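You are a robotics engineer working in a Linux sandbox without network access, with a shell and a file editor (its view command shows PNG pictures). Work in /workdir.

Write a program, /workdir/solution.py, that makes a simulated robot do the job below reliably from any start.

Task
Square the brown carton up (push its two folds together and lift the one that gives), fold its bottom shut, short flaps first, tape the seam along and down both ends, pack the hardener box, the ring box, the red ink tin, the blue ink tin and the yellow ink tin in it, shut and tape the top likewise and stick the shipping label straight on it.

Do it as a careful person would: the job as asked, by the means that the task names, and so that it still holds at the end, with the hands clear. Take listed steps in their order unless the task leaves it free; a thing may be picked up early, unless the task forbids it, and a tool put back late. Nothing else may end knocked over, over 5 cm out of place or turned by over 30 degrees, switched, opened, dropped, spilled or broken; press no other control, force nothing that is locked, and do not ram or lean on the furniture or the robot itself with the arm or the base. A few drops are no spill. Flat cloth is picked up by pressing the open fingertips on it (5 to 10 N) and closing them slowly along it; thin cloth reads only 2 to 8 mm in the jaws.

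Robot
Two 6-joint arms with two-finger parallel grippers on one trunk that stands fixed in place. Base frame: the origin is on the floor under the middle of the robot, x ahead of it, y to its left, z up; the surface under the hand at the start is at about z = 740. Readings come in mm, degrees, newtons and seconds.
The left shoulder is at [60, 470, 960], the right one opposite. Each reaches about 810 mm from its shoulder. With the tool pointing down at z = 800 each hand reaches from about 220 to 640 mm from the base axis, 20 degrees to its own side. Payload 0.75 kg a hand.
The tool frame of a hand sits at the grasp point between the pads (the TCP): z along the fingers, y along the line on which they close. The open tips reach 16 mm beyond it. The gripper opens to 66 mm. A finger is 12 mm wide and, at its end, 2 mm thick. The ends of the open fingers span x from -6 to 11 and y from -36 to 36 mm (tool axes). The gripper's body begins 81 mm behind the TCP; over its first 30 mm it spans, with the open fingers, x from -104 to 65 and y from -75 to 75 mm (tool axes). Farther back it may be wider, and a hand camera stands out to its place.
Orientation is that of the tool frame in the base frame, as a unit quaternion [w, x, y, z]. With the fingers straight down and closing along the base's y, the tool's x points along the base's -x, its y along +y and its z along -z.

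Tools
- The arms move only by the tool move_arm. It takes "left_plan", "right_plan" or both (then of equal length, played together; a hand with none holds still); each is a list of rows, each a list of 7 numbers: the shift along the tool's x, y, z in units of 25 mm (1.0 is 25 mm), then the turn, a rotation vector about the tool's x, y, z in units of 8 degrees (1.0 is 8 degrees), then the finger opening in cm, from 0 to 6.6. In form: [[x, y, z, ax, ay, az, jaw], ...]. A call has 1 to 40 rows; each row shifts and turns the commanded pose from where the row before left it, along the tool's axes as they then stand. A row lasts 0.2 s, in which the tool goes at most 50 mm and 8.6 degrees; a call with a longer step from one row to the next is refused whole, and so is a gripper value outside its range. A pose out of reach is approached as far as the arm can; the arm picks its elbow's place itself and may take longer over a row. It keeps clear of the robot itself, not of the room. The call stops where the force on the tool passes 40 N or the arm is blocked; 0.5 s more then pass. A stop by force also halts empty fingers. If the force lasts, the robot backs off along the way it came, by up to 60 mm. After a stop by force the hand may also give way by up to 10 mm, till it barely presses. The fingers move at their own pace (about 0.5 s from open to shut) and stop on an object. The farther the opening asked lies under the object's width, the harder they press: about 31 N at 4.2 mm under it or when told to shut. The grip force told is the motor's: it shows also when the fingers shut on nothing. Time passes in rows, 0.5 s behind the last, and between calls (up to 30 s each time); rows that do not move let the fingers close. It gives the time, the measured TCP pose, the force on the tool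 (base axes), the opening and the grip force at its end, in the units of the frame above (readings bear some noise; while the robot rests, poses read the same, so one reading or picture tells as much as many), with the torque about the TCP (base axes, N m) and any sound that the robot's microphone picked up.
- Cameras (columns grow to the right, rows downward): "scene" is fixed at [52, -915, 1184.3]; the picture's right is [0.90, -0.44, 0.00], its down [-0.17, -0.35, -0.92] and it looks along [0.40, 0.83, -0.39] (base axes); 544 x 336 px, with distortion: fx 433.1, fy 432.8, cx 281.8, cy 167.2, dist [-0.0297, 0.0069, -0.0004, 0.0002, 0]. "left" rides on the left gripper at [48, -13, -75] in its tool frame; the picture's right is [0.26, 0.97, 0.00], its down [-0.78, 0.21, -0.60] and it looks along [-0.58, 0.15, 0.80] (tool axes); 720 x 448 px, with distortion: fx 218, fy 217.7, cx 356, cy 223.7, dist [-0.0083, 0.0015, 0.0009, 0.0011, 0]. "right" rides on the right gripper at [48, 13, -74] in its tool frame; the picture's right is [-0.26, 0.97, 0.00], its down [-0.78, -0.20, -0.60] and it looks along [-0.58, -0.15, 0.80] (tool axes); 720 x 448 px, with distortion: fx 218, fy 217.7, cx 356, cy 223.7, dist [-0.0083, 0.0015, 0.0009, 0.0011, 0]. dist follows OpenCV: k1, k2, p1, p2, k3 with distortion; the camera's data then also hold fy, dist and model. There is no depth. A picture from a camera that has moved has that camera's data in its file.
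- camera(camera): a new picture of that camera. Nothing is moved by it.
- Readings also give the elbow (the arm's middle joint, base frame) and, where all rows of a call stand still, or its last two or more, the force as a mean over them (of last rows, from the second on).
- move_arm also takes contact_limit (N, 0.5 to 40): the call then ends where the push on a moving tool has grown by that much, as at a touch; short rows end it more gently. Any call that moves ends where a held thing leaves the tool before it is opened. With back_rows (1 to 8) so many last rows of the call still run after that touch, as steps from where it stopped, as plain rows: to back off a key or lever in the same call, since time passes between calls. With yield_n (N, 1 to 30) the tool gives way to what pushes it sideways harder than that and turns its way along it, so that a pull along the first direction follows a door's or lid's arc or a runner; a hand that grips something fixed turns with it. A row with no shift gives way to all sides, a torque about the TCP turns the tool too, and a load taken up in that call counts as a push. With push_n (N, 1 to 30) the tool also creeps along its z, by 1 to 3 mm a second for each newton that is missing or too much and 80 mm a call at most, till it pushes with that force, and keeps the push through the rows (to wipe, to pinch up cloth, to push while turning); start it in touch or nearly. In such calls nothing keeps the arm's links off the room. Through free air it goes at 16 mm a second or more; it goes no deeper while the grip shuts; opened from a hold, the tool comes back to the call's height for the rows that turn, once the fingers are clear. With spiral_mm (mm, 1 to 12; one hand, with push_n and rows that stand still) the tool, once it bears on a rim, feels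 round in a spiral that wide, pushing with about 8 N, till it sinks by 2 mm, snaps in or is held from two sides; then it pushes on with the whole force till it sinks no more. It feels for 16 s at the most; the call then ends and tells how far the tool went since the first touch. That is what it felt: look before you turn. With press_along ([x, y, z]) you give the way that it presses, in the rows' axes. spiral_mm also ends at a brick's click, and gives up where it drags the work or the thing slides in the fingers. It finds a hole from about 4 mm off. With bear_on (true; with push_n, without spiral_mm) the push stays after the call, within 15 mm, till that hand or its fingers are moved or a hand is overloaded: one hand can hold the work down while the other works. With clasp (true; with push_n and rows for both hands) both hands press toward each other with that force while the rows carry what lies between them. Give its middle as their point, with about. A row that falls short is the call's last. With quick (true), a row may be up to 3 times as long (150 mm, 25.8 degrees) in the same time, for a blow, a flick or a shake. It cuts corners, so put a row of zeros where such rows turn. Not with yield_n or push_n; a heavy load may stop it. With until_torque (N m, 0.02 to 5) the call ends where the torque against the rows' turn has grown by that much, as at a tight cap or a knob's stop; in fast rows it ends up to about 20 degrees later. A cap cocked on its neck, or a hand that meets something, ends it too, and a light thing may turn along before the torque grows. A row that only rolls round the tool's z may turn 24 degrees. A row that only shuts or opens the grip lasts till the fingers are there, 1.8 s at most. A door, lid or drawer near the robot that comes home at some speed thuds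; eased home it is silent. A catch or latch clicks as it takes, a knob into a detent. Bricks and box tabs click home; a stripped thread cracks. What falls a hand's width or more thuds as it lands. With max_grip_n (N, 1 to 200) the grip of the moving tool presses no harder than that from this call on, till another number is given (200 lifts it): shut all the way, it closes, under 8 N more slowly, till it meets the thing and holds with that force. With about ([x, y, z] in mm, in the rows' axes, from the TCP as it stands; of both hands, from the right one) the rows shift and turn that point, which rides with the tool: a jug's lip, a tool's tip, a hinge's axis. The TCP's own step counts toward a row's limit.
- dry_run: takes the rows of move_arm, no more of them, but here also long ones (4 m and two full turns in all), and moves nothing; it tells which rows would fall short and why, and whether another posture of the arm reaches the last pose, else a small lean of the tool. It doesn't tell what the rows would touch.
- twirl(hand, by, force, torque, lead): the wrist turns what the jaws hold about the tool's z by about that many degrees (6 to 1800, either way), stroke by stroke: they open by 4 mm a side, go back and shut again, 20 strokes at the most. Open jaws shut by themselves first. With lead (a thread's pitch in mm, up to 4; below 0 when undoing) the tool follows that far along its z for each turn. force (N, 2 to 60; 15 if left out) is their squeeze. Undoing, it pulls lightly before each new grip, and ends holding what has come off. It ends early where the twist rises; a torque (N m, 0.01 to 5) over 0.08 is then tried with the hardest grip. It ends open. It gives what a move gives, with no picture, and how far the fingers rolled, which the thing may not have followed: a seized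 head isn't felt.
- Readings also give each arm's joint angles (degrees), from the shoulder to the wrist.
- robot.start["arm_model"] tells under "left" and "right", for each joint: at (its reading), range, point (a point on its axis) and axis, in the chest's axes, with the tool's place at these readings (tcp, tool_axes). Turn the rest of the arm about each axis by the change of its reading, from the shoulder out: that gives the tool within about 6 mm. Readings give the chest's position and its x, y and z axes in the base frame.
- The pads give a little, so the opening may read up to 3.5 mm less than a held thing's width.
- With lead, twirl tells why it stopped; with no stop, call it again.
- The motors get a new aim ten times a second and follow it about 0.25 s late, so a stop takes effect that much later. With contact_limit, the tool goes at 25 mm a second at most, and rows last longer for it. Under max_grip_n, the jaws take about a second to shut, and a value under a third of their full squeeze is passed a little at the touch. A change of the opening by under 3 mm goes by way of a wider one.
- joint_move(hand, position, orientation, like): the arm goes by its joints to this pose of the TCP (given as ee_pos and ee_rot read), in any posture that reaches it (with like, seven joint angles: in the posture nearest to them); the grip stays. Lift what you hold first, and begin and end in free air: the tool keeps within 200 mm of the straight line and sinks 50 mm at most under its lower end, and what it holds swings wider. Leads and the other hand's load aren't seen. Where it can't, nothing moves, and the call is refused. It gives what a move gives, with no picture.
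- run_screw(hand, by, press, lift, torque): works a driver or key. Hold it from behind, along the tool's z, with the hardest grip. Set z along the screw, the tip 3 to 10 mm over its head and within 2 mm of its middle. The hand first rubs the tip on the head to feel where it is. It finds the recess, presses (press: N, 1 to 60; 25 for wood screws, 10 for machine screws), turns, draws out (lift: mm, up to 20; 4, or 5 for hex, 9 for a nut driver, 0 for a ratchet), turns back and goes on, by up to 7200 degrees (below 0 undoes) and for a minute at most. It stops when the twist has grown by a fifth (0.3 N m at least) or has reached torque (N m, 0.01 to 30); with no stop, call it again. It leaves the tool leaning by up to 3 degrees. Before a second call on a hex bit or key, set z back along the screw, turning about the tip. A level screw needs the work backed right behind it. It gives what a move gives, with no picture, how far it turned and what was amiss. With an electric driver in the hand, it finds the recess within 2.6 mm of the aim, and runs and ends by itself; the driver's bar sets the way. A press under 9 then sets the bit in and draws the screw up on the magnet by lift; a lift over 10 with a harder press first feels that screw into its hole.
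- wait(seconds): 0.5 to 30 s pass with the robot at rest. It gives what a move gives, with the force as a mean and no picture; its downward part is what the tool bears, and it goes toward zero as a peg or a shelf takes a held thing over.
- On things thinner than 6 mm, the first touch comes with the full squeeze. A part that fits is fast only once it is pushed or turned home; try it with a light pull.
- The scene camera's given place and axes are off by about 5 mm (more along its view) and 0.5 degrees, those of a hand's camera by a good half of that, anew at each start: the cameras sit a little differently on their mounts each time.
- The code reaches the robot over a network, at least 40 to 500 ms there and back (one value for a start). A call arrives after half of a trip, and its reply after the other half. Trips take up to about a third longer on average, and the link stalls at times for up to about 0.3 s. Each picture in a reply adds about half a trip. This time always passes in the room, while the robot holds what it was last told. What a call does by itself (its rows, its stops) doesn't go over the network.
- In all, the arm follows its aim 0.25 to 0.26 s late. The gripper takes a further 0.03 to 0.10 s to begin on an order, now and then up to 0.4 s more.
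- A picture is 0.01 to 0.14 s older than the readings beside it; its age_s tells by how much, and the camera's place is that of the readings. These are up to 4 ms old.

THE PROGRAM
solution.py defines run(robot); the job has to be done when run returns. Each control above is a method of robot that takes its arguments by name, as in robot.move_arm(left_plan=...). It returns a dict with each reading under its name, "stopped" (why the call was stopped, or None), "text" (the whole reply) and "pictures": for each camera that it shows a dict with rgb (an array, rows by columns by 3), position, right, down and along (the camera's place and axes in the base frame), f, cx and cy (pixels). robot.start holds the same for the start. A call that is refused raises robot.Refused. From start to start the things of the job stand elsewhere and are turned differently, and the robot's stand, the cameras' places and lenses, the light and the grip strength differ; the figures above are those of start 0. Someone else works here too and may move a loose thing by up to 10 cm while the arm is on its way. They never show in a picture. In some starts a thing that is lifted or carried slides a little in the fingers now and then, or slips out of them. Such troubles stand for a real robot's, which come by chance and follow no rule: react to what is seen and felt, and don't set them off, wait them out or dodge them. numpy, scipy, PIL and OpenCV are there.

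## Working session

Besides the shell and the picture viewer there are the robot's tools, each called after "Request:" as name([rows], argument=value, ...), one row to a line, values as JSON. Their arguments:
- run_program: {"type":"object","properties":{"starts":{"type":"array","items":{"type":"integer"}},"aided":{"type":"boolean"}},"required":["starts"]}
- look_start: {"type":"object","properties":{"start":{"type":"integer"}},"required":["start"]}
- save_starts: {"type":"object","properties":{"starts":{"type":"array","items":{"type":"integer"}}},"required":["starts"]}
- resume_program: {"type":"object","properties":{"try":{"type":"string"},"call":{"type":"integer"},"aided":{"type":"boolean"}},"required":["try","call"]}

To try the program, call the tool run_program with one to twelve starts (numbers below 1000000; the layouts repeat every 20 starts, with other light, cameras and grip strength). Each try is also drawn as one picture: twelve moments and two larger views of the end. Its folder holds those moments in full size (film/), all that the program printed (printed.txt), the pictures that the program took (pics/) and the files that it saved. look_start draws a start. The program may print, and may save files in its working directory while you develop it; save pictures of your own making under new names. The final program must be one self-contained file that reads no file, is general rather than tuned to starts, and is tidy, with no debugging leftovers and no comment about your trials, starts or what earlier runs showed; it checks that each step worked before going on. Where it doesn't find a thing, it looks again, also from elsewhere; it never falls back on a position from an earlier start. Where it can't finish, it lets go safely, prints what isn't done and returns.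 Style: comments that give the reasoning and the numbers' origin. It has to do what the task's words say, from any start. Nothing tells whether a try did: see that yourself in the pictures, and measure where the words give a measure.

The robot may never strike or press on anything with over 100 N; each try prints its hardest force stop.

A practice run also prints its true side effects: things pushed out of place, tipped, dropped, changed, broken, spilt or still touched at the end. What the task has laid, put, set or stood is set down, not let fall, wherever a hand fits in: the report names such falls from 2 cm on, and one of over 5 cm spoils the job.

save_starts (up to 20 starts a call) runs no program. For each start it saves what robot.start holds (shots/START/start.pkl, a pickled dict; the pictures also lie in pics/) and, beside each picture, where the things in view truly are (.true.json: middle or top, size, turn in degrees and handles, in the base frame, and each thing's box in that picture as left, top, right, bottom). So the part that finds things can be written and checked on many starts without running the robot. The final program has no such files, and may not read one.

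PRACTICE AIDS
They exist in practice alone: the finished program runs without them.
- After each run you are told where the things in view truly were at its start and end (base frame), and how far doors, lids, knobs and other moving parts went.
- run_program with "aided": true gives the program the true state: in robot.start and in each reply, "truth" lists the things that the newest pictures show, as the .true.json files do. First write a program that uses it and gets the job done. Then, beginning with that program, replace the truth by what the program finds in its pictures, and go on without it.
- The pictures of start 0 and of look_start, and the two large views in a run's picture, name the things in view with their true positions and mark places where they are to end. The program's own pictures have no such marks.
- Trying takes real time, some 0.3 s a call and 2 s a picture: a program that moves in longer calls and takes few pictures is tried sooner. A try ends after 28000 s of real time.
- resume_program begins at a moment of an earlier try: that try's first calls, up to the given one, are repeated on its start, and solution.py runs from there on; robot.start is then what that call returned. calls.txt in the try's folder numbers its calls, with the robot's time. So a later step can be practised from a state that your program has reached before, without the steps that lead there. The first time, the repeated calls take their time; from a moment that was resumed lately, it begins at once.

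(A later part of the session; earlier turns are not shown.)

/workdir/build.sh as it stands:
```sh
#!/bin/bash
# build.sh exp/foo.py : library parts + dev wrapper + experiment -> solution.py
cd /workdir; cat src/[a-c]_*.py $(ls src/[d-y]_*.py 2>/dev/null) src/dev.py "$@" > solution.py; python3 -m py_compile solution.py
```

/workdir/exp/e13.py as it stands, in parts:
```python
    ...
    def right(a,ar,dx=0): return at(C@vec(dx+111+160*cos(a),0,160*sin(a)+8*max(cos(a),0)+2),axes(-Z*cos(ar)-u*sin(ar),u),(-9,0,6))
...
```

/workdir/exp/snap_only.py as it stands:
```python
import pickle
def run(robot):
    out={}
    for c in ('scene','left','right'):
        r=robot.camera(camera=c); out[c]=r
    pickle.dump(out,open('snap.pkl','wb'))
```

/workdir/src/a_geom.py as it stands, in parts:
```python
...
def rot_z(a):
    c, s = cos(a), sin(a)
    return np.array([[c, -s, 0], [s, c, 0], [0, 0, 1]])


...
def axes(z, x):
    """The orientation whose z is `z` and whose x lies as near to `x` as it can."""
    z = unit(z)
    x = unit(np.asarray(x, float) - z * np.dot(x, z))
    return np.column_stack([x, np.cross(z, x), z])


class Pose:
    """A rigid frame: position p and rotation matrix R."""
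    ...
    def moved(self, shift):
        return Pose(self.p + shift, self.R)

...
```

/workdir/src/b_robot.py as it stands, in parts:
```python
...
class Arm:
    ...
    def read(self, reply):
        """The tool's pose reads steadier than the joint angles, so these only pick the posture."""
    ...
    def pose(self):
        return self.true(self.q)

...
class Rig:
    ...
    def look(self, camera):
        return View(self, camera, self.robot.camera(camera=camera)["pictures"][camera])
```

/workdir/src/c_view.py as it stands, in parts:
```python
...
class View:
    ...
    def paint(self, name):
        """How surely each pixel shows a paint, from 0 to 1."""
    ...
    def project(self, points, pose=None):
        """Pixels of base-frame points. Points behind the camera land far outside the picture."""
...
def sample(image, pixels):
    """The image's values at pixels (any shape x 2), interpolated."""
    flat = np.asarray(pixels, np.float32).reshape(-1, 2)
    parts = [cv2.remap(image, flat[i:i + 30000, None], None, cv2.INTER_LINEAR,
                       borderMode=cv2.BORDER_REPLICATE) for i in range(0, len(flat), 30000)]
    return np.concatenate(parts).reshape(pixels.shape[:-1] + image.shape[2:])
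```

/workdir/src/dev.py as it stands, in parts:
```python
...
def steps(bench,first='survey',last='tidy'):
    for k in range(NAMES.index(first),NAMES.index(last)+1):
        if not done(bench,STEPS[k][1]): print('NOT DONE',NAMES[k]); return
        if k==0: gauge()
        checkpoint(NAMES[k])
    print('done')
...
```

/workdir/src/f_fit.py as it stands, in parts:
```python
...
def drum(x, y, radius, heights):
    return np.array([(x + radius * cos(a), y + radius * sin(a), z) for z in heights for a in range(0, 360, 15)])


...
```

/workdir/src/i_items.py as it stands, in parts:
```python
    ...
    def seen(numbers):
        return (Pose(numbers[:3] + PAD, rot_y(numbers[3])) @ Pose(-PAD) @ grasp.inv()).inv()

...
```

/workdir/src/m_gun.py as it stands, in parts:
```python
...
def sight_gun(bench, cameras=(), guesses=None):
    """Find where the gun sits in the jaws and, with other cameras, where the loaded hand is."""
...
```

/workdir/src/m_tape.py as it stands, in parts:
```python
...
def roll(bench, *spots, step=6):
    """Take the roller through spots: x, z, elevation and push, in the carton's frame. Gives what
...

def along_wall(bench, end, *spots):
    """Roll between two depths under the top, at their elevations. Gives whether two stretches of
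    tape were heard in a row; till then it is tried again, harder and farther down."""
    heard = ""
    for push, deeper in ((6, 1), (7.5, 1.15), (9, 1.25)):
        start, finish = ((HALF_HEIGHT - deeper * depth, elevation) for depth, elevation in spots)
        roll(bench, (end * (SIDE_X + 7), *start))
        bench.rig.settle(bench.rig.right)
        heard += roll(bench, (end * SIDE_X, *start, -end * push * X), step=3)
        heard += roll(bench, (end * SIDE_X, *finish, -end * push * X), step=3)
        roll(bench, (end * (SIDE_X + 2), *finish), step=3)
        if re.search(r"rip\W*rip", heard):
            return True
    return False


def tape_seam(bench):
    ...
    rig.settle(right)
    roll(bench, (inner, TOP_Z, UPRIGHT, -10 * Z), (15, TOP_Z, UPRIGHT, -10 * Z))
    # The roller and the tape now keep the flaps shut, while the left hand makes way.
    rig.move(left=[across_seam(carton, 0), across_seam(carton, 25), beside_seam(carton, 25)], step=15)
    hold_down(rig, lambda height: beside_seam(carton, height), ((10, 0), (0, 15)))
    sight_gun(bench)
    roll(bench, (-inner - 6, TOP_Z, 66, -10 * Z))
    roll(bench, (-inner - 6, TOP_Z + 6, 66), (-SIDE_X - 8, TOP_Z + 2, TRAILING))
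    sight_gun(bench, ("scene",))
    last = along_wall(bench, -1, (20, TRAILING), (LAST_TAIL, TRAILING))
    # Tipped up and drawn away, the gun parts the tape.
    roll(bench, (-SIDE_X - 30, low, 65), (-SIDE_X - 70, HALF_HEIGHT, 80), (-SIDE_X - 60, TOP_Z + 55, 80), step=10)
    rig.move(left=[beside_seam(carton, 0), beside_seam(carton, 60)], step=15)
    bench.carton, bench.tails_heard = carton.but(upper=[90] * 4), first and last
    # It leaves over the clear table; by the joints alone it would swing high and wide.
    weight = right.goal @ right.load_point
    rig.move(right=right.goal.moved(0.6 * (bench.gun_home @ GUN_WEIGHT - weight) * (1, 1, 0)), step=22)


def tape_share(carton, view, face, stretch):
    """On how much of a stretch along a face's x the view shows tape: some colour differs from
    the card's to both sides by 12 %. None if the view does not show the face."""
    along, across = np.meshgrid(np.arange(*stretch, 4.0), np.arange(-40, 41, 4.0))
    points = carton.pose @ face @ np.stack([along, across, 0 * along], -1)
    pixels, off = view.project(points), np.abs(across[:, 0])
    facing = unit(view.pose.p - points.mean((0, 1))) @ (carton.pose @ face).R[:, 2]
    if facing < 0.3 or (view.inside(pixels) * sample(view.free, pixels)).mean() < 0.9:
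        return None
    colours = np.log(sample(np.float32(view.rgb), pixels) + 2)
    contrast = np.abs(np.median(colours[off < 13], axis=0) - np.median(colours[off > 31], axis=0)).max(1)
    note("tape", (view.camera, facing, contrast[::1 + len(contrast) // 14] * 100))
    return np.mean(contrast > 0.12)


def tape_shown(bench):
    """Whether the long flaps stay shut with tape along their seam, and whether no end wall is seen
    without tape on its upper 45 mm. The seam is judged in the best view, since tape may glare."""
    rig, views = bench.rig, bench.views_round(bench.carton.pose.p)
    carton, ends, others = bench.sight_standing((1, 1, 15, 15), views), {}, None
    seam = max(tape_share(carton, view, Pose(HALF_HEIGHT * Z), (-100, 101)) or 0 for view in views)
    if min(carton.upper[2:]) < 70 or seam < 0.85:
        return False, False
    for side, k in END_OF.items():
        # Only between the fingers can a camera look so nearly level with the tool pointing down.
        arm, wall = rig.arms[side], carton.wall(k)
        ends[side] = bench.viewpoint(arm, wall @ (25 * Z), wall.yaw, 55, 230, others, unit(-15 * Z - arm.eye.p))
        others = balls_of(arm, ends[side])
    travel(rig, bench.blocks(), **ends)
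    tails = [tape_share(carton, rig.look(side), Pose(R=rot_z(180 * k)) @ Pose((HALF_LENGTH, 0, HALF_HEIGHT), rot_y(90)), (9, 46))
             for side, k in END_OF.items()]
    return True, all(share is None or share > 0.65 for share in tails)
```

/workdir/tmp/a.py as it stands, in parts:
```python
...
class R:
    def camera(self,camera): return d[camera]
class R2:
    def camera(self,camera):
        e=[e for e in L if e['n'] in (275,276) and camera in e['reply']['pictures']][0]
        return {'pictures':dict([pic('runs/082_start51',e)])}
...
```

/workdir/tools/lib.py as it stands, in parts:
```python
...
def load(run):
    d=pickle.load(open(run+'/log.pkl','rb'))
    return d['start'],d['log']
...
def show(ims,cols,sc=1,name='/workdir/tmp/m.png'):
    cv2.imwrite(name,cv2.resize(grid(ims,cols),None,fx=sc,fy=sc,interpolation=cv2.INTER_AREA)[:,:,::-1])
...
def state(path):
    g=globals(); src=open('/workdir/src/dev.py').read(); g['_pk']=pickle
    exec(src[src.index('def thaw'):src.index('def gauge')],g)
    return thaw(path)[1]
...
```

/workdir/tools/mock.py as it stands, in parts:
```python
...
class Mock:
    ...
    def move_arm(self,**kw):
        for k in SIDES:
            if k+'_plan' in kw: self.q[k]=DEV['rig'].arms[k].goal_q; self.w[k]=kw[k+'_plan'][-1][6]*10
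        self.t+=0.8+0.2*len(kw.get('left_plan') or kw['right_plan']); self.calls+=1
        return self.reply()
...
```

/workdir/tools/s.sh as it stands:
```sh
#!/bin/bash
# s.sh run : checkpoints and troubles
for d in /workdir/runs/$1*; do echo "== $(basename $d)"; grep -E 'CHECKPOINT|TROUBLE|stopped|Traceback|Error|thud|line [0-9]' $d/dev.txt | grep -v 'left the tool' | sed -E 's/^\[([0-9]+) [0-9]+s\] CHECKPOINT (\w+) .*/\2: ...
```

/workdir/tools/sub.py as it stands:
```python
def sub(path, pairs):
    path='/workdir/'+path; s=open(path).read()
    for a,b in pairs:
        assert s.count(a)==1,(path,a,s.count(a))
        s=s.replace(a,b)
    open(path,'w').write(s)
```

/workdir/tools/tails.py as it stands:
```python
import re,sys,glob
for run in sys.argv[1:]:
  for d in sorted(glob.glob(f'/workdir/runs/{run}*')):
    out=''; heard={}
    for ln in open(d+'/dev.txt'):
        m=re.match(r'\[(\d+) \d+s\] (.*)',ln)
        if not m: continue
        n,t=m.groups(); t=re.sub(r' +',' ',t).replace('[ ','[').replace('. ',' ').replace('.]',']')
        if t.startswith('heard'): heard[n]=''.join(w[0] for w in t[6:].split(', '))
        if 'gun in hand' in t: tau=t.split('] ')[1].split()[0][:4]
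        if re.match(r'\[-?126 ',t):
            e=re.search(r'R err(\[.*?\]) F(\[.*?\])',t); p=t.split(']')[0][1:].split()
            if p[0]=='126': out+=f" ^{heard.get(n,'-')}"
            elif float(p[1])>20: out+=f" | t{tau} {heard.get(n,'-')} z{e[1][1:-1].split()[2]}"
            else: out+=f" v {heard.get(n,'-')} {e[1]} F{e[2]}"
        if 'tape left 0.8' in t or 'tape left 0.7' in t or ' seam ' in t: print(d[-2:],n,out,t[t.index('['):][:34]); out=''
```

```bash
cd /workdir && cat > solution.py <<'EOF'
import numpy as np
from scipy.spatial.transform import Rotation
def run(robot):
    r=robot.start
    R=Rotation.from_quat(np.roll(r['right_ee_rot'],-1)).as_matrix()
    C=Rotation.from_euler('z',-29,degrees=True).as_matrix()
    def go(d,n):
        s=R.T@C@np.array(d,float)/25/n
        r=robot.move_arm(right_plan=[[*map(float,s),0,0,0,0]]*n)
        g=[t for t in robot.camera(camera='scene')['truth'] if 'gun' in t['name']][0]
        print(d,r.get('heard'),np.round(C.T@r['right_wrist_force']),(C.T@(np.array(g['centre'])-(365,-76,871))).round(),g['yaw'],g['tilt'])
    go((0,0,25),8)
    for k in range(5):
        go((0,-4,0),2); go((0,0,12*(-1)**k),4)
EOF
```

```text
(no output)
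```

Request:
resume_program(try="082_start51", call=281, aided=true)

```text
start 51: the program ran to its end; ended at 545 s after 22 calls; force stops 0; side effects: sp carton back bottom is still touched; sp gun is still touched; picture: runs/085_start51/film.png
truly, at the start (base frame, mm): brown carton middle [390.0, -197.0, 742.0], turned -100.0 degrees; hardener box middle [402.0, 226.0, 756.0], turned -50.0 degrees; brown carton inside top [347.0, -190.0, 823.0], turned -100.0 degrees; ring box middle [452.0, -10.0, 752.0], turned 116.0 degrees; ink tin middle [309.0, 8.0, 760.0], turned 4.0 degrees; ink tin middle [329.0, 106.0, 760.0], turned 0.0 degrees; ink tin middle [557.0, 173.0, 760.0], turned 135.0 degrees; shipping label middle [591.0, 19.0, 815.0], turned -95.0 degrees; brown carton left wall middle [396.0, -167.0, 748.0], turned to 2.0 degrees (shut 90.0, open 0.0); brown carton left bottom flap middle [309.0, -153.0, 748.0], turned to 0.0 degrees (shut 90.0, open 0.0); brown carton front bottom flap middle [300.0, -182.0, 742.0], turned to 0.0 degrees (shut 90.0, open 0.0); brown carton back wall middle [363.0, -355.0, 751.0], turned to 178.0 degrees (shut 90.0, open 0.0); brown carton back bottom flap middle [273.0, -339.0, 751.0], turned to 0.0 degrees (shut 90.0, open 0.0); brown carton left top flap middle [482.0, -182.0, 748.0], turned to 0.0 degrees (shut 90.0, open 0.0); brown carton front top flap middle [480.0, -213.0, 742.0], turned to 0.0 degrees (shut 90.0, open 0.0); brown carton right wall middle [358.0, -385.0, 745.0], turned to 2.0 degrees (shut 90.0, open 0.0)
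truly, at the end (base frame, mm): brown carton middle [326.0, -148.0, 871.0], turned -29.0 degrees; hardener box middle [402.0, 226.0, 756.0], turned -50.0 degrees; brown carton inside top [365.0, -76.0, 916.0], turned -29.0 degrees; ring box middle [430.0, 371.0, 752.0], turned 116.0 degrees; ink tin middle [486.0, 266.0, 760.0], turned 6.0 degrees; ink tin middle [305.0, 325.0, 760.0], turned 0.0 degrees; ink tin middle [549.0, 355.0, 760.0], turned 135.0 degrees; shipping label middle [591.0, 19.0, 815.0], turned -95.0 degrees; brown carton back bottom flap middle [386.0, -40.0, 922.0], turned to 90.6 degrees (shut 90.0, open 0.0); brown carton back wall middle [405.0, -5.0, 871.0], turned to 90.4 degrees (shut 90.0, open 0.0); brown carton left bottom flap middle [303.0, -42.0, 913.0], turned to 97.3 degrees (shut 90.0, open 0.0); red tape gun middle [172.0, 24.0, 1002.0], turned -27.0 degrees; brown carton front bottom flap middle [345.0, -112.0, 922.0], turned to 90.6 degrees (shut 90.0, open 0.0); brown carton right bottom flap middle [428.0, -110.0, 914.0], turned to 96.2 degrees (shut 90.0, open 0.0); brown carton left wall middle [267.0, -22.0, 871.0], turned to 89.6 degrees (shut 90.0, open 0.0); brown carton right wall middle [464.0, -130.0, 871.0], turned to 89.6 degrees (shut 90.0, open 0.0)
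truly, parts that move: brown carton left wall turns from 90 (shut) to 0 (open) degrees: 2 at the start, 2 to 89.6 on the way, 89.6 at the end; brown carton left bottom flap turns from 90 (shut) to 0 (open) degrees: 0 at the start, 0 to 97.3 on the way, 97.3 at the end; brown carton front bottom flap turns from 90 (shut) to 0 (open) degrees: 0 at the start, 0 to 90.6 on the way, 90.6 at the end; brown carton back wall turns from 90 (shut) to 0 (open) degrees: 178 at the start, 90.4 to 178 on the way, 90.4 at the end; brown carton back bottom flap turns from 90 (shut) to 0 (open) degrees: 0 at the start, 0 to 90.6 on the way, 90.6 at the end; brown carton left top flap turns from 90 (shut) to 0 (open) degrees: 0 at the start, 0 to 0 on the way, 0 at the end; brown carton front top flap turns from 90 (shut) to 0 (open) degrees: 0 at the start, 0 to 0 on the way, 0 at the end; brown carton right wall turns from 90 (shut) to 0 (open) degrees: 2 at the start, 2 to 89.6 on the way, 89.6 at the end
(0, 0, 25) None [-4. -1. -8.] [-218.   13.  120.] -27.0 93
(0, -4, 0) None [-11.   7.  -6.] [-218.   11.  124.] -27.0 93
(0, 0, 12) None [-5.  0. -8.] [-218.   10.  130.] -27.0 93
(0, -4, 0) None [-9.  6. -6.] [-217.    9.  134.] -27.0 93
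(0, 0, -12) rip [-9.  4. -3.] [-217.    6.  129.] -27.0 93
(0, -4, 0) None [-10.   7.  -5.] [-217.    2.  125.] -27.0 93
(0, 0, 12) None [-5.  0. -9.] [-218.    1.  131.] -27.0 93
(0, -4, 0) rip [-9.  5. -6.] [-217.   -0.  136.] -27.0 94
(0, 0, -12) rip [-9.  4. -4.] [-217.   -3.  130.] -27.0 94
(0, -4, 0) None [-10.   6.  -4.] [-217.   -5.  127.] -27.0 94
(0, 0, 12) None [-6.  1. -8.] [-217.   -6.  131.] -27.0 93
```

```bash
cd /workdir && cp exp/snap_only.py solution.py; cat src/f_fit.py | sed -n 1,140p; grep -n -E "^(HUB|ROLL|HANDLE|STRIP|PLATE)" -A1 src/g_things.py
```

```text
# ----------------------------------------------------------------------------------------------
# Finding things: a model's outline is laid on the edges of its paint in several pictures.
# ----------------------------------------------------------------------------------------------

CUBE = np.array([(x, y, z) for x in (-1, 1) for y in (-1, 1) for z in (-1, 1)], float)


def corners(a_block):
    return a_block[0] @ (CUBE * a_block[1])


def drum(x, y, radius, heights):
    return np.array([(x + radius * cos(a), y + radius * sin(a), z) for z in heights for a in range(0, 360, 15)])


def hidden(eye, points, blocks):
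    """Whether a block stands between the eye and each point."""
    behind = np.zeros(points.shape[:-1], bool)
    for pose, half in blocks:
        start = pose.inv() @ eye
        way = pose.inv() @ points - start + 1e-9
        a, b = (-half - start) / way, (half - start) / way
        enters, leaves = np.minimum(a, b).max(-1), np.maximum(a, b).min(-1)
        behind |= (enters < leaves) & (leaves > 0) & (enters < 0.99)
    return behind


class Outline:
    """Points on the outline of some convex solids in a view, and the paint's edge near each,
    sought `reach` mm to both sides. `open` tells the points in sight, `found` those with an edge."""

    def __init__(self, view, solids, paint, reach, blocks=()):
        self.view = view
        vertices = np.vstack(solids)
        pixels = view.project(vertices)
        cover = np.zeros(view.free.shape, np.float32)
        rows, first = [np.zeros((0, 5))], 0
        for solid in solids:
            own = pixels[first:first + len(solid)]
            view.fill(cover, solid, 1)
            if own.min() > -9e3:
                hull = cv2.convexHull(np.float32(own), returnPoints=False)[:, 0]
                for i, j in zip(hull, np.roll(hull, -1)):
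                    side = own[j] - own[i]
                    count = int(np.clip(np.linalg.norm(side) / 6, 1, 40))
                    outward = unit(vec(side[1], -side[0]) + 1e-9)
                    rows.append([(first + i, first + j, (k + 0.5) / count, *outward) for k in range(count)])
            first += len(solid)
        rows = np.vstack(rows + [np.zeros(5)])
        self.ends, self.share, self.normal = rows[:, :2].astype(int), rows[:, 2:3], rows[:, 3:]
        points = self.points(vertices)
        at = view.project(points)
        self.open = (view.inside(at, 5) & (sample(cover, at + 2.5 * self.normal) < 0.3)
                     & (sample(cover, at - 1.5 * self.normal) > 0.5) & (sample(view.free, at) > 0.99)
                     & ~hidden(view.pose.p, points, blocks))
        self.mm = np.linalg.norm(points - view.pose.p, axis=1) / view.focal[0]      # per pixel
        offset, self.found = self.seek(at, view.paint(paint), np.clip(reach / self.mm, 3, 50))
        self.found &= self.open
        # The room's walls are as brown as the carton: beyond the table, an edge may not show.
        x, y, _ = view.at_height(at, TABLE).T
        beyond = (x < 300) | (x > 780) | (y > 400) | (points[:, 2] > view.pose.p[2])
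        self.open &= self.found | ~beyond | (sample(view.paint(paint), at + 4 * self.normal) < 0.4)
        self.edge = at + offset[:, None] * self.normal
        if reach < 8:
            self.edge += self.sharpen()[:, None] * self.normal

    def points(self, vertices):
        return (1 - self.share) * vertices[self.ends[:, 0]] + self.share * vertices[self.ends[:, 1]]

    def seek(self, at, paint, reach):
        """Along each normal, where the paint drops most from one stretch to the next."""
        span = 24 if reach.mean() < 8 else 12
        steps = np.arange(-30 - span, 30 + span) + 0.5
        line = at[:, None] + (steps * reach[:, None] / 30)[..., None] * self.normal[:, None]
        usable = self.view.inside(line) & (sample(self.view.free, line) > 0.99)

        def stretches(values):
            sums = np.cumsum(np.pad(values, ((0, 0), (1, 0))), axis=1)
            return (sums[:, span:] - sums[:, :-span]) / span

        means, sight = stretches(sample(paint, line)), stretches(usable)
        drop = (means[:, :-span] - means[:, span:]) * (sight[:, :-span] + sight[:, span:] > 1.99)
        best = np.argmax(drop - 0.2 * np.abs(np.linspace(-1, 1, 61)), axis=1)
        return (best - 30) * reach / 30, (drop[np.arange(len(at)), best] > 0.5) & (best % 60 > 0)

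    def sharpen(self):
        """The last fraction of a pixel: where the colour is halfway from inside to outside."""
        steps = np.arange(-2.75, 3, 0.5)
        colours = sample(np.float32(self.view.rgb), self.edge[:, None] + steps[:, None] * self.normal[:, None])
        inner, outer = colours[:, :2].mean(1), colours[:, -2:].mean(1)
        change = inner - outer
        part = ((colours - outer[:, None]) * change[:, None]).sum(2) / ((change ** 2).sum(1)[:, None] + 1)
        return np.clip(part, 0, 1).sum(1) * 0.5 - 3

    def misses(self, vertices):
        """Pixels from the model's outline to the edges found."""
        at = self.view.project(self.points(vertices)[self.found])
        return ((at - self.edge[self.found]) * self.normal[self.found]).sum(1)


def fit(parts, start, spread, blocks=(), reaches=(25, 15, 9, 5, 4)):
    """The numbers at which a model suits the views best, and the share of its outline in sight
    that then lies on an edge. parts(numbers) lists views, paint and solids for each of its parts;
    `spread` is how far each number may be expected to lie from `start`."""
    start, spread = np.array(start, float), np.array(spread, float)
    change = np.zeros(len(start))
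    for reach in reaches:
        outlines = [[Outline(view, solids, paint, reach, blocks) for view in views]
                    for views, paint, solids in parts(start + change * spread)]
        scale = max(0.7, reach / 6)

        def misses(trial):
            shapes = [np.vstack(solids) for _, _, solids in parts(start + trial * spread)]
            return np.concatenate([o.misses(shape) for shape, group in zip(shapes, outlines) for o in group])

        def cost(trial):
            # Stray edges count less and less. Neighbouring points err alike, hence the 0.4.
            m = misses(trial)
            return np.r_[0.4 * np.sign(m) * np.sqrt(np.log1p((m / scale) ** 2)), trial]

        change = least_squares(cost, change, method="lm", max_nfev=6 * (len(start) + 1),
                               xtol=1e-3, ftol=1e-3).x
    in_sight = sum(o.open.sum() for group in outlines for o in group)
    return start + change * spread, (np.abs(misses(change)) < 2).sum() / max(in_sight, 12)


def cover_best(views, paint, solids, start, spread):
    """A rough fit from far off: the numbers at which solids(numbers) cover most of the paint and
    least else. Each round scatters its trials like the best of the round before."""
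    scale, chance = 0.25, np.random.default_rng(0)
    gains = [cv2.resize((2 * view.paint(paint) - 1) * view.free, None, fx=scale, fy=scale,
                        interpolation=cv2.INTER_AREA) for view in views]

    def gain(numbers):
        total, model = 0.0, solids(numbers)
        for view, worth in zip(views, gains):
            cover = np.zeros_like(worth)
            for solid in model:
94:HUB, ROLL = drum(-105.5, 59, 36.5, [55.3]), drum(-105.5, 59, 54.6, [7, 55.5])
95-# The gun's handle with its rounded edges, and the part of it that a hand that holds it sees.
96:HANDLE, HANDLE_FRONT = (np.vstack([corner + 4 * SPHERE for corner in slab((end, -166), (26.6, 40.4), (18.4, 40))])
97-                        for end in (-288, -250))
98:STRIP = np.array([(x, y, z) for x, y in np.linspace((-57, 84), (-25, 21), 4) for z in (7, 31, 55.5)])      # to the roller
99-GUN_INSIDES = [("red", np.array([(x, 34, z) for x in range(-283, -165, 23) for z in (23, 36)])),
```

Request:
resume_program(try="082_start51", call=274, aided=true)

```text
start 51: the program ran to its end; ended at 514 s after 3 calls; force stops 0; side effects: sp carton back bottom is still touched; sp gun is still touched; picture: runs/086_start51/film.png
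truly, at the start (base frame, mm): brown carton middle [390.0, -197.0, 742.0], turned -100.0 degrees; hardener box middle [402.0, 226.0, 756.0], turned -50.0 degrees; brown carton inside top [347.0, -190.0, 823.0], turned -100.0 degrees; ring box middle [452.0, -10.0, 752.0], turned 116.0 degrees; ink tin middle [309.0, 8.0, 760.0], turned 4.0 degrees; ink tin middle [329.0, 106.0, 760.0], turned 0.0 degrees; ink tin middle [557.0, 173.0, 760.0], turned 135.0 degrees; shipping label middle [591.0, 19.0, 815.0], turned -95.0 degrees; brown carton left wall middle [396.0, -167.0, 748.0], turned to 2.0 degrees (shut 90.0, open 0.0); brown carton left bottom flap middle [309.0, -153.0, 748.0], turned to 0.0 degrees (shut 90.0, open 0.0); brown carton front bottom flap middle [300.0, -182.0, 742.0], turned to 0.0 degrees (shut 90.0, open 0.0); brown carton back wall middle [363.0, -355.0, 751.0], turned to 178.0 degrees (shut 90.0, open 0.0); brown carton back bottom flap middle [273.0, -339.0, 751.0], turned to 0.0 degrees (shut 90.0, open 0.0); brown carton left top flap middle [482.0, -182.0, 748.0], turned to 0.0 degrees (shut 90.0, open 0.0); brown carton front top flap middle [480.0, -213.0, 742.0], turned to 0.0 degrees (shut 90.0, open 0.0); brown carton right wall middle [358.0, -385.0, 745.0], turned to 2.0 degrees (shut 90.0, open 0.0)
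truly, at the end (base frame, mm): brown carton middle [324.0, -147.0, 871.0], turned -29.0 degrees; hardener box middle [402.0, 226.0, 756.0], turned -50.0 degrees; brown carton inside top [364.0, -75.0, 916.0], turned -29.0 degrees; ring box middle [430.0, 371.0, 752.0], turned 116.0 degrees; ink tin middle [486.0, 266.0, 760.0], turned 6.0 degrees; ink tin middle [305.0, 325.0, 760.0], turned 0.0 degrees; ink tin middle [549.0, 355.0, 760.0], turned 135.0 degrees; shipping label middle [591.0, 19.0, 815.0], turned -95.0 degrees; brown carton back bottom flap middle [385.0, -40.0, 922.0], turned to 90.6 degrees (shut 90.0, open 0.0); brown carton back wall middle [405.0, -4.0, 871.0], turned to 90.5 degrees (shut 90.0, open 0.0); brown carton left bottom flap middle [302.0, -41.0, 913.0], turned to 97.3 degrees (shut 90.0, open 0.0); red tape gun middle [169.0, 44.0, 1058.0], turned -29.0 degrees; brown carton front bottom flap middle [344.0, -111.0, 922.0], turned to 90.7 degrees (shut 90.0, open 0.0); brown carton right bottom flap middle [427.0, -110.0, 914.0], turned to 96.2 degrees (shut 90.0, open 0.0); brown carton left wall middle [267.0, -21.0, 871.0], turned to 89.5 degrees (shut 90.0, open 0.0); brown carton right wall middle [462.0, -130.0, 871.0], turned to 89.5 degrees (shut 90.0, open 0.0)
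truly, parts that move: brown carton left wall turns from 90 (shut) to 0 (open) degrees: 2 at the start, 2 to 113.9 on the way, 89.5 at the end; brown carton left bottom flap turns from 90 (shut) to 0 (open) degrees: 0 at the start, 0 to 165.8 on the way, 97.3 at the end; brown carton front bottom flap turns from 90 (shut) to 0 (open) degrees: 0 at the start, -1.4 to 90.7 on the way, 90.7 at the end; brown carton back wall turns from 90 (shut) to 0 (open) degrees: 178 at the start, 45 to 178 on the way, 90.5 at the end; brown carton back bottom flap turns from 90 (shut) to 0 (open) degrees: 0 at the start, -1.5 to 90.7 on the way, 90.6 at the end; brown carton left top flap turns from 90 (shut) to 0 (open) degrees: 0 at the start, 0 to 0 on the way, 0 at the end; brown carton front top flap turns from 90 (shut) to 0 (open) degrees: 0 at the start, -0.6 to 1.6 on the way, 1.4 at the end; brown carton right wall turns from 90 (shut) to 0 (open) degrees: 2 at the start, 2 to 135 on the way, 89.5 at the end
```

```bash
cd /workdir && cat > tmp/a.py <<'EOF'
exec(open('tools/lib.py').read())
d=pickle.load(open('runs/086_start51/snap.pkl','rb'))
ims=[d[c]['pictures'][c]['rgb'] for c in ('left',)]+[cv2.imread(f'runs/082_start51/c{n}_left.png')[:,:,::-1] for n in (256,266)]+[cv2.imread(f'runs/082_start51/c272_right.png')[:,:,::-1]]
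show(ims,2)
print([t for t in d['scene']['truth'] if 'gun' in t['name']])
EOF
python3 tmp/a.py
```

```text
[{'name': 'red tape gun', 'centre': [169.0, 44.0, 1058.0], 'size': [307.0, 125.0, 58.0], 'yaw': -29.0, 'tilt': 92, 'foot_top_z': [920.0, 1196.0], 'handles': [[93.0, 87.0, 1095.0]]}]
```

View /workdir/tmp/m.png

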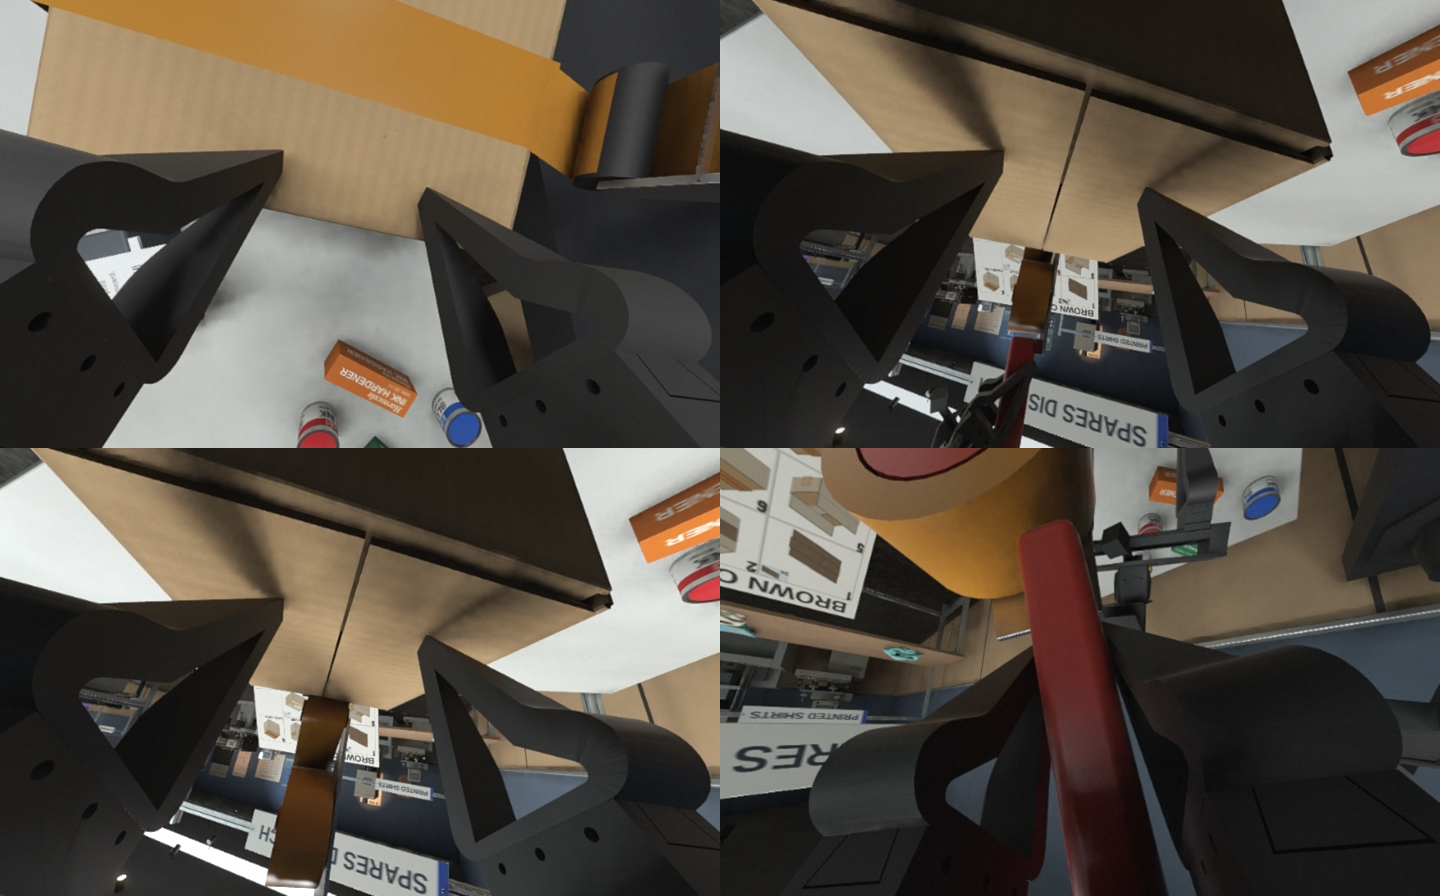

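```bash
cd /workdir && cat > tmp/e.py <<'EOF'
exec(open('tools/sub.py').read())
sub('src/m_tape.py', [
('''def along_wall(bench, end, *spots):
    """Roll between two depths under the top, at their elevations. Gives whether two stretches of
    tape were heard in a row; till then it is tried again, harder and farther down."""
''', '''def sight_roller(bench):
    """The roller must keep within 15 mm of the seam's line, which its own hand sees worst. Beyond
    the last edge, the left camera has the 48 mm wide tape on it close by, against the dark floor."""
    rig, aside = bench.rig, np.arange(-55, 56.0)
    view, gun = rig.look("left"), (rig.right.pose @ bench.gun_grip.inv()).moved(bench.gun_shift)
    lines = gun @ (drum(0, 0, ROLLER_RADIUS, ROLLER[2:]) + aside[:, None, None] * Z)
    tape = sample(view.paint("tape"), view.project(lines)).mean(1)
    width = aside[tape > max(tape.max() / 2, 0.08)]
    note("roller", (tape.max(), len(width), width.mean() if len(width) else 0))
    if 38 < len(width) < 58:
        bench.gun_shift = bench.gun_shift + width.mean() * gun.R[:, 2]


def along_wall(bench, end, *spots):
    """Roll between two depths under the top, at their elevations. Till two stretches of tape are
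    heard in a row it is tried again, harder and farther down. Gives whether they were, and joined
    to the rest."""
'''),
('''        if re.search(r"rip\\W*rip", heard):
            return True
''', '''        if re.search(r"rip\\W*rip", heard):
            return not heard.startswith("snap")
'''),
('''    sight_gun(bench, ("scene",))
''', '''    sight_gun(bench, ("scene",))
    sight_roller(bench)
'''),
('by 12 %', 'by 10 %'), ('contrast > 0.12', 'contrast > 0.1'), ('share > 0.65', 'share > 0.75'),
])
EOF
python3 tmp/e.py; cat > tmp/a.py <<'EOF'
exec(open('tools/lib.py').read())
d=pickle.load(open('runs/086_start51/snap.pkl','rb'))
D=state('082_start51/ck_long.pkl'); b=D['bench']; rig=D['rig']; C=b.carton.pose
C=Pose(C.p+vec(0.3,-2.9,0),rot_z(C.yaw+0.6)); b.carton=b.carton.but(pose=C,upper=[90]*4)
st,L=load('runs/082_start51')
class R:
    def camera(self,camera): return d[camera]
def note(w,v): print(w,v)
r=[e for e in L if e['n']==274][0]['reply']
for a in rig.arms.values(): a.read(r); a.jaw=a.width
rig.robot=R()
b.gun_grip=Pose((-211,32.2,23.2),axes(X*sin(45.3)-Z*cos(45.3),X))
for e in ((0,0,0),(0,0,5),(0,0,-5),(5,-3,0),(-5,3,0),(8,15,0),(-4,-8,0)):
    b.gun_shift=vec(-0.7,-4.5,3.5)+e
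    sight_roller(b)
    P=(rig.right.pose@b.gun_grip.inv()).moved(b.gun_shift); Q=C.inv()@P
    print('  roller',Q@ROLLER)
v=rig.look('left'); show([v.rgb,np.uint8(v.paint('tape')*255)],2)
EOF
python3 tmp/a.py; grep -n '"tape"' src/c_view.py
```

```text
roller (np.float32(0.5), 44, np.float64(-8.5))
  roller [-134.9    5.9   65.2]
roller (np.float32(0.51296777), 47, np.float64(-10.0))
  roller [-134.8    7.4   70.2]
roller (np.float32(0.61631745), 48, np.float64(-4.5))
  roller [-135.1    1.9   60.2]
roller (np.float32(0.5833333), 45, np.float64(-8.0))
  roller [-129.1    5.2   65.2]
roller (np.float32(0.41812885), 51, np.float64(-6.0))
  roller [-140.9    3.6   65.2]
roller (np.float32(0.5), 44, np.float64(8.5))
  roller [-136.3    5.9   65.1]
roller (np.float32(0.50933987), 45, np.float64(-18.0))
  roller [-133.9    6.4   65.2]
16:          "tape": (30, 12, 0.55, 9, 0.05, 9), "orange": (20, 8, 0.42, 9, 0.2, 9),
```

View /workdir/tmp/m.png

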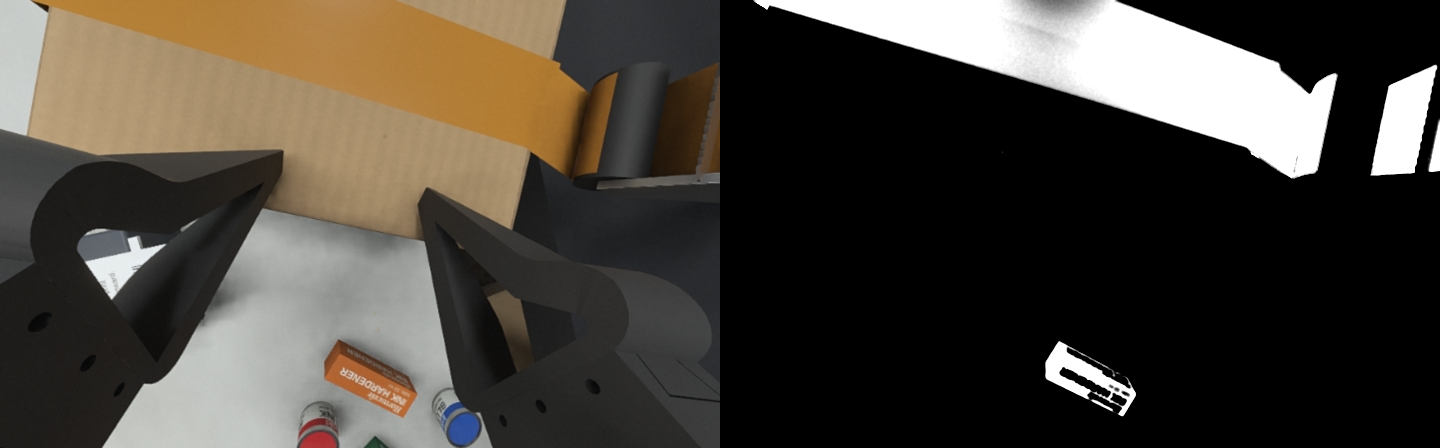

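```bash
cd /workdir && cat >> tmp/a.py <<'EOF'
aside=np.arange(-55,56.)
def mid(lines):
    tape=sample(v.paint('tape'),v.project(lines)).mean(1); w=aside[tape>max(tape.max()/2,0.08)]; return round(float(tape.max()),2),len(w),w.mean()
print('lane',mid(C@(np.array([(x,0,HALF_HEIGHT) for x in range(-108,-88,4)])+aside[:,None,None]*Y)))
for e in ((0,0,0),(0,0,5),(0,0,-5),(5,-3,0),(-5,3,0),(8,15,0),(-4,-8,0)):
    gun=(rig.right.pose@b.gun_grip.inv()).moved(vec(-0.7,-4.5,3.5)+e); m=C.inv()@(gun@ROLLER)
    ring=m+12*np.array([(cos(a),0,sin(a)) for a in range(0,121,10)])
    r=mid(C@(ring+aside[:,None,None]*Y)); print(e,r,m[1]+r[2])
EOF
python3 tmp/a.py | tail -8
```

```text
lane (1.0, 47, np.float64(-5.0))
(0, 0, 0) (0.31, 47, np.float64(11.0)) 8.413231066085231
(0, 0, 5) (0.38, 40, np.float64(12.5)) 9.913231066085231
(0, 0, -5) (0.46, 46, np.float64(10.5)) 7.913231066085231
(5, -3, 0) (0.42, 43, np.float64(14.0)) 11.200104083686071
(-5, 3, 0) (0.2, 48, np.float64(7.5)) 5.126358048484377
(8, 15, 0) (0.31, 47, np.float64(-6.0)) 8.411588085655367
(-4, -8, 0) (0.31, 47, np.float64(20.0)) 8.476189925203968
```

```bash
cd /workdir && cat > tmp/e.py <<'EOF'
exec(open('tools/sub.py').read())
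s=open('src/m_tape.py').read()
old=s[s.index('def sight_roller'):s.index('def along_wall')]
sub('src/m_tape.py', [(old,'''def tape_aside(view, points, across):
    """How far the middle of the 48 mm wide tape lies to the side of some points; 0 if it is not seen."""
    aside = np.arange(-55, 56.0)
    tape = sample(view.paint("tape"), view.project(points + aside[:, None, None] * across)).mean(1)
    width = aside[tape > max(tape.max() / 2, 0.08)]
    note("tape aside", (float(tape.max()), len(width), width.mean() if len(width) else 0))
    return across * (width.mean() if 38 < len(width) < 58 else 0)


def sight_roller(bench):
    """The roller must keep within 15 mm of the seam's line. Beyond the last edge, the left camera
    has both close by: the tape that lies on the seam, and the tape on the roller."""
    rig, carton, across = bench.rig, bench.carton, bench.carton.pose.R[:, 1]
    view, gun = rig.look("left"), (rig.right.pose @ bench.gun_grip.inv()).moved(bench.gun_shift)
    laid = carton.pose @ np.array([(x - HALF_LENGTH, 0, HALF_HEIGHT) for x in range(6, 26, 4)])
    bench.carton = carton.but(pose=carton.pose.moved(tape_aside(view, laid, across)))
    bench.gun_shift = bench.gun_shift + tape_aside(view, gun @ drum(0, 0, ROLLER_RADIUS, ROLLER[2:]), across)


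''')])
EOF
python3 tmp/e.py; cat > exp/t51.py <<'EOF'
RESUME='082_start51/ck_long.pkl'
def main(bench): steps(bench,'taped','taped')
EOF
./build.sh exp/t51.py; tools/s.sh 082 | cut -c1-260
```

```text
== 082_start35
survey:25 clear:78 square:110 stood:135 short:153 long:179 taped:256 upright:282 flared:306 packed:421 short2:440 long2:470 taped2:548 label:585 pressed:600 tidy:600 
== 082_start36
survey:25 clear:96 [107 176s] stopped: stopped in row 30 (right hand): the force on the tool passed its limit at 42 N (the readings are from after the stop); the commanded pose is now the measured one square:166 stood:191 short:209 long:235 taped:317 upright:3
== 082_start37
survey:25 clear:96 square:127 stood:152 short:169 long:201 taped:278 upright:304 flared:326 packed:441 short2:459 long2:486 taped2:563 label:598 pressed:612 tidy:612 
== 082_start38
survey:25 clear:111 square:142 stood:167 short:185 long:214 taped:292 upright:318 flared:342 packed:466 short2:484 long2:511 [521 884s] TROUBLE line  done tape_end take_gun grasp_gun sight_gun Slipped: the tape gun slipped out of the hand taped2:626 label:659 
== 082_start39
survey:25 clear:87 square:119 stood:144 short:161 long:191 taped:269 upright:291 flared:313 packed:430 short2:448 long2:475 taped2:548 label:583 pressed:594 tidy:594 
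== 082_start51
survey:25 clear:109 square:140 stood:184 short:202 long:228 taped:399 upright:425 flared:450 packed:568 short2:605 long2:633 taped2:708 label:740 pressed:752 tidy:752 
== 082_start52
survey:25 clear:95 square:127 stood:171 short:188 long:218 taped:299 upright:321 flared:345 [417 771s] TROUBLE line  done pack pack_item set_down move Trouble: the left arm does not reach that far packed:493 short2:511 long2:539 [599 1092s] heard thud taped2:6
== 082_start53
survey:25 clear:117 square:149 stood:174 short:192 long:220 taped:298 upright:324 flared:349 packed:484 short2:502 long2:530 taped2:608 label:645 pressed:660 tidy:660 
02:42:47
```

Request:
resume_program(try="082_start51", call=228)

```text
start 51: the program ran to its end; ended at 590 s after 83 calls; force stops 0; side effects: none; picture: runs/087_start51/film.png
truly, at the start (base frame, mm): brown carton middle [390.0, -197.0, 742.0], turned -100.0 degrees; hardener box middle [402.0, 226.0, 756.0], turned -50.0 degrees; brown carton inside top [347.0, -190.0, 823.0], turned -100.0 degrees; ring box middle [452.0, -10.0, 752.0], turned 116.0 degrees; ink tin middle [309.0, 8.0, 760.0], turned 4.0 degrees; ink tin middle [329.0, 106.0, 760.0], turned 0.0 degrees; ink tin middle [557.0, 173.0, 760.0], turned 135.0 degrees; shipping label middle [591.0, 19.0, 815.0], turned -95.0 degrees; brown carton left wall middle [396.0, -167.0, 748.0], turned to 2.0 degrees (shut 90.0, open 0.0); brown carton left bottom flap middle [309.0, -153.0, 748.0], turned to 0.0 degrees (shut 90.0, open 0.0); brown carton front bottom flap middle [300.0, -182.0, 742.0], turned to 0.0 degrees (shut 90.0, open 0.0); brown carton back wall middle [363.0, -355.0, 751.0], turned to 178.0 degrees (shut 90.0,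 open 0.0); brown carton back bottom flap middle [273.0, -339.0, 751.0], turned to 0.0 degrees (shut 90.0, open 0.0); brown carton left top flap middle [482.0, -182.0, 748.0], turned to 0.0 degrees (shut 90.0, open 0.0); brown carton front top flap middle [480.0, -213.0, 742.0], turned to 0.0 degrees (shut 90.0, open 0.0); brown carton right wall middle [358.0, -385.0, 745.0], turned to 2.0 degrees (shut 90.0, open 0.0)
truly, at the end (base frame, mm): brown carton middle [326.0, -144.0, 871.0], turned -29.0 degrees; hardener box middle [402.0, 226.0, 756.0], turned -50.0 degrees; brown carton inside top [365.0, -72.0, 916.0], turned -29.0 degrees; ring box middle [430.0, 371.0, 752.0], turned 116.0 degrees; ink tin middle [486.0, 266.0, 760.0], turned 6.0 degrees; ink tin middle [305.0, 325.0, 760.0], turned 0.0 degrees; ink tin middle [549.0, 355.0, 760.0], turned 135.0 degrees; shipping label middle [591.0, 19.0, 815.0], turned -95.0 degrees; brown carton left wall middle [268.0, -18.0, 871.0], turned to 89.5 degrees (shut 90.0, open 0.0); brown carton right wall middle [464.0, -127.0, 871.0], turned to 89.5 degrees (shut 90.0, open 0.0); brown carton left bottom flap middle [303.0, -38.0, 913.0], turned to 97.3 degrees (shut 90.0, open 0.0); brown carton right bottom flap middle [429.0, -107.0, 914.0], turned to 96.5 degrees (shut 90.0, open 0.0); brown carton left top flap middle [268.0, -18.0, 784.0], turned to 0.0 degrees (shut 90.0, open 0.0); brown carton right top flap middle [464.0, -127.0, 784.0], turned to -0.0 degrees (shut 90.0, open 0.0); brown carton front bottom flap middle [346.0, -108.0, 922.0], turned to 90.6 degrees (shut 90.0, open 0.0); brown carton back bottom flap middle [386.0, -37.0, 922.0], turned to 90.6 degrees (shut 90.0, open 0.0)
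truly, parts that move: brown carton left wall turns from 90 (shut) to 0 (open) degrees: 2 at the start, 2 to 113.9 on the way, 89.5 at the end; brown carton left bottom flap turns from 90 (shut) to 0 (open) degrees: 0 at the start, 0 to 165.8 on the way, 97.3 at the end; brown carton front bottom flap turns from 90 (shut) to 0 (open) degrees: 0 at the start, -1.4 to 90.7 on the way, 90.6 at the end; brown carton back wall turns from 90 (shut) to 0 (open) degrees: 178 at the start, 45 to 178 on the way, 90.5 at the end; brown carton back bottom flap turns from 90 (shut) to 0 (open) degrees: 0 at the start, -1.5 to 90.7 on the way, 90.6 at the end; brown carton left top flap turns from 90 (shut) to 0 (open) degrees: 0 at the start, 0 to 0 on the way, 0 at the end; brown carton front top flap turns from 90 (shut) to 0 (open) degrees: 0 at the start, -0.6 to 1.7 on the way, 1.7 at the end; brown carton right wall turns from 90 (shut) to 0 (open) degrees: 2 at the start, 2 to 135 on the way, 89.5 at the end
done
```

```bash
cd /workdir && python3 tools/tails.py 087; grep -E "tape aside|gun in hand" runs/087_start51/dev.txt | cut -c1-150
```

```text
51 310  ^- ^r ^- ^r | t49.9 r z3.1 v rr [2.5 -0.7 4.9] F[-5 4 -2] [53 52 44 50 46 48 46 48 48 45]
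[240 442s]  . gun in hand 0.90 [-204.    33.6   17.9] 49.95 [142.1  32.7 147.2] [0. 0. 0.]
[256 467s]  . gun in hand 0.73 [-204.4   33.4   17.9] 50.65 [140.3  31.5 149.6] [-1.4 -5.1  1.9]
[271 496s]  . gun in hand 0.90 [-214.2   32.3   18.5] 53.17 [139.3  31.2 163.4] [-1.9 -7.   4.7]
[278 512s]  . gun in hand 0.93 [-212.1   34.4   18.2] 50.98 [145.1  31.3 155.9] [-1.9 -7.   4.7]
[282 526s]  . gun in hand 0.71 [-213.7   32.8   19.1] 49.96 [147.7  32.6 155. ] [-3.1 -7.6  4.8]
[283 526s]  . tape aside 1.00 47 -7.00
[283 526s]  . tape aside 0.43 46 9.50
[297 567s]  . gun in hand 0.82 [-214.6   33.5   17.1] 53.07 [141.9  35.5 161.2] [1.6 0.7 4.8]
```

```bash
cd /workdir; awk -F'[][ ]' '$2>=256 && $2<=268' runs/087_start51/dev.txt | sed -e 's/L err.*w6[0-9] R/R/' | cut -c1-150; grep "tape right" runs/087_start51/dev.txt runs/082_start{36,52}/dev.txt | grep -v "0\.[0-9]* \[.* .* .* .* .* .* .* .* .* .* .* .* .*\]"; awk -F'[][ ]' '$2>=140 && $2<=184' runs/082_start51/dev.txt | grep -v -E " \. (work|look)" | cut -c1-170
```

```text
[256 467s]  . gun in hand 0.73 [-204.4   33.4   17.9] 50.65 [140.3  31.5 149.6] [-1.4 -5.1  1.9]
[257 470s] [132.  -2.  87.]: R err[ 2.9 -6.4  0.1] F[ 7.  3. -1.] w22
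[260 474s] [126.  -2.  87.]: R err[0.4 0.5 0.2] F[ 0. -6. -8.] w23
[261 478s] heard rip
[261 478s] [126.  39.  83.]: R err[ 2.  -2.  -5.5] F[ 6. -4. -7.] w23
[262 480s] heard rip
[262 480s] [128.  39.  83.]: R err[ 0.7  0.4 -2.8] F[ 8.  5. -2.] w22
[263 483s] heard snap
[263 483s] [132. -10.  87.]: R err[-1.2  0.7  2.6] F[ 1.  1. -1.] w22
[265 486s] [126. -10.  87.]: R err[ 2.7 -1.5  0.1] F[ 5. -4. -5.] w24
[266 490s] heard rip
[266 490s] [126.  37.  83.]: R err[ 3.7 -2.3 -7. ] F[ 9. -2. -6.] w24
[267 492s] [128.  37.  83.]: R err[ 0.7  0.7 -5.7] F[ 6.  5. -1.] w22
[268 496s] [102.  74.  78.]: R err[-0.1  0.5 -4.1] F[7. 6. 0.] w22
runs/087_start51/dev.txt:[311 589s]  . tape right 0.81 [31. 34. 31. 30. 27. 28. 27. 29. 29. 29.]
runs/082_start36/dev.txt:[317 572s]  . tape right 0.80 [53. 55. 51. 51. 51. 49. 49. 49. 48. 48.]
runs/082_start52/dev.txt:[299 545s]  . tape right 0.66 [26. 30. 30. 30. 32. 33. 33. 35. 38. 38.]
runs/082_start52/dev.txt:[652 1196s]  . tape right 0.70 [24. 28. 25. 25. 26. 24. 24. 23. 23. 24.]
[140 250s]  . carton 0.92 [ 377. -128.  -78.   91.]
[140 250s] squared: L err[-0.6 -0.4 -0.5] F[ 0. -0. -2.] w64 R err[-0.7 -4.5  2. ] F[4. 1. 1.] w66
[140 250s] CHECKPOINT square wall=207
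[140 250s]  . tape the carton 24.49 [370. -75. -28.]
[140 250s]  . stand the carton on end 17.78
[150 272s]  . carton still 0.43 [ 1.8  1.5 -1.7]
[159 290s]  . carton 0.91 [0.4 0.4 0.1]
[159 290s]  . stand the carton on end 17.78
[169 311s]  . carton still 0.43 [ 1.4  0.9 -1.7]
[173 318s] clasp: L err[-1.3 -0.5 -1. ] F[-4. 12.  4.] w0 R err[ 0.   0.1 -0.3] F[ 4. -8. -3.] w66
[174 325s] over: L err[-5.2 -0.8 -2.3] F[-2.  5.  2.] w0 R err[-2.8  0.1 -4. ] F[-2. -8.  0.] w66
[175 328s]  . place [350. -75. -72.]
[184 344s]  . carton 0.94 [347. -74. -72.  -0.   1.  -2.  -0.   1.]
[184 344s] seen: L err[0.8 0.7 2.2] F[ 1. -0. -2.] w66 R err[-2.2 -2.4  0.2] F[ 0. -1. -2.] w66
[184 344s] CHECKPOINT stood wall=284
[184 344s]  . tape the carton 24.49 [370. -75. -28.]
[184 344s]  . fold the short flaps 20.25
```

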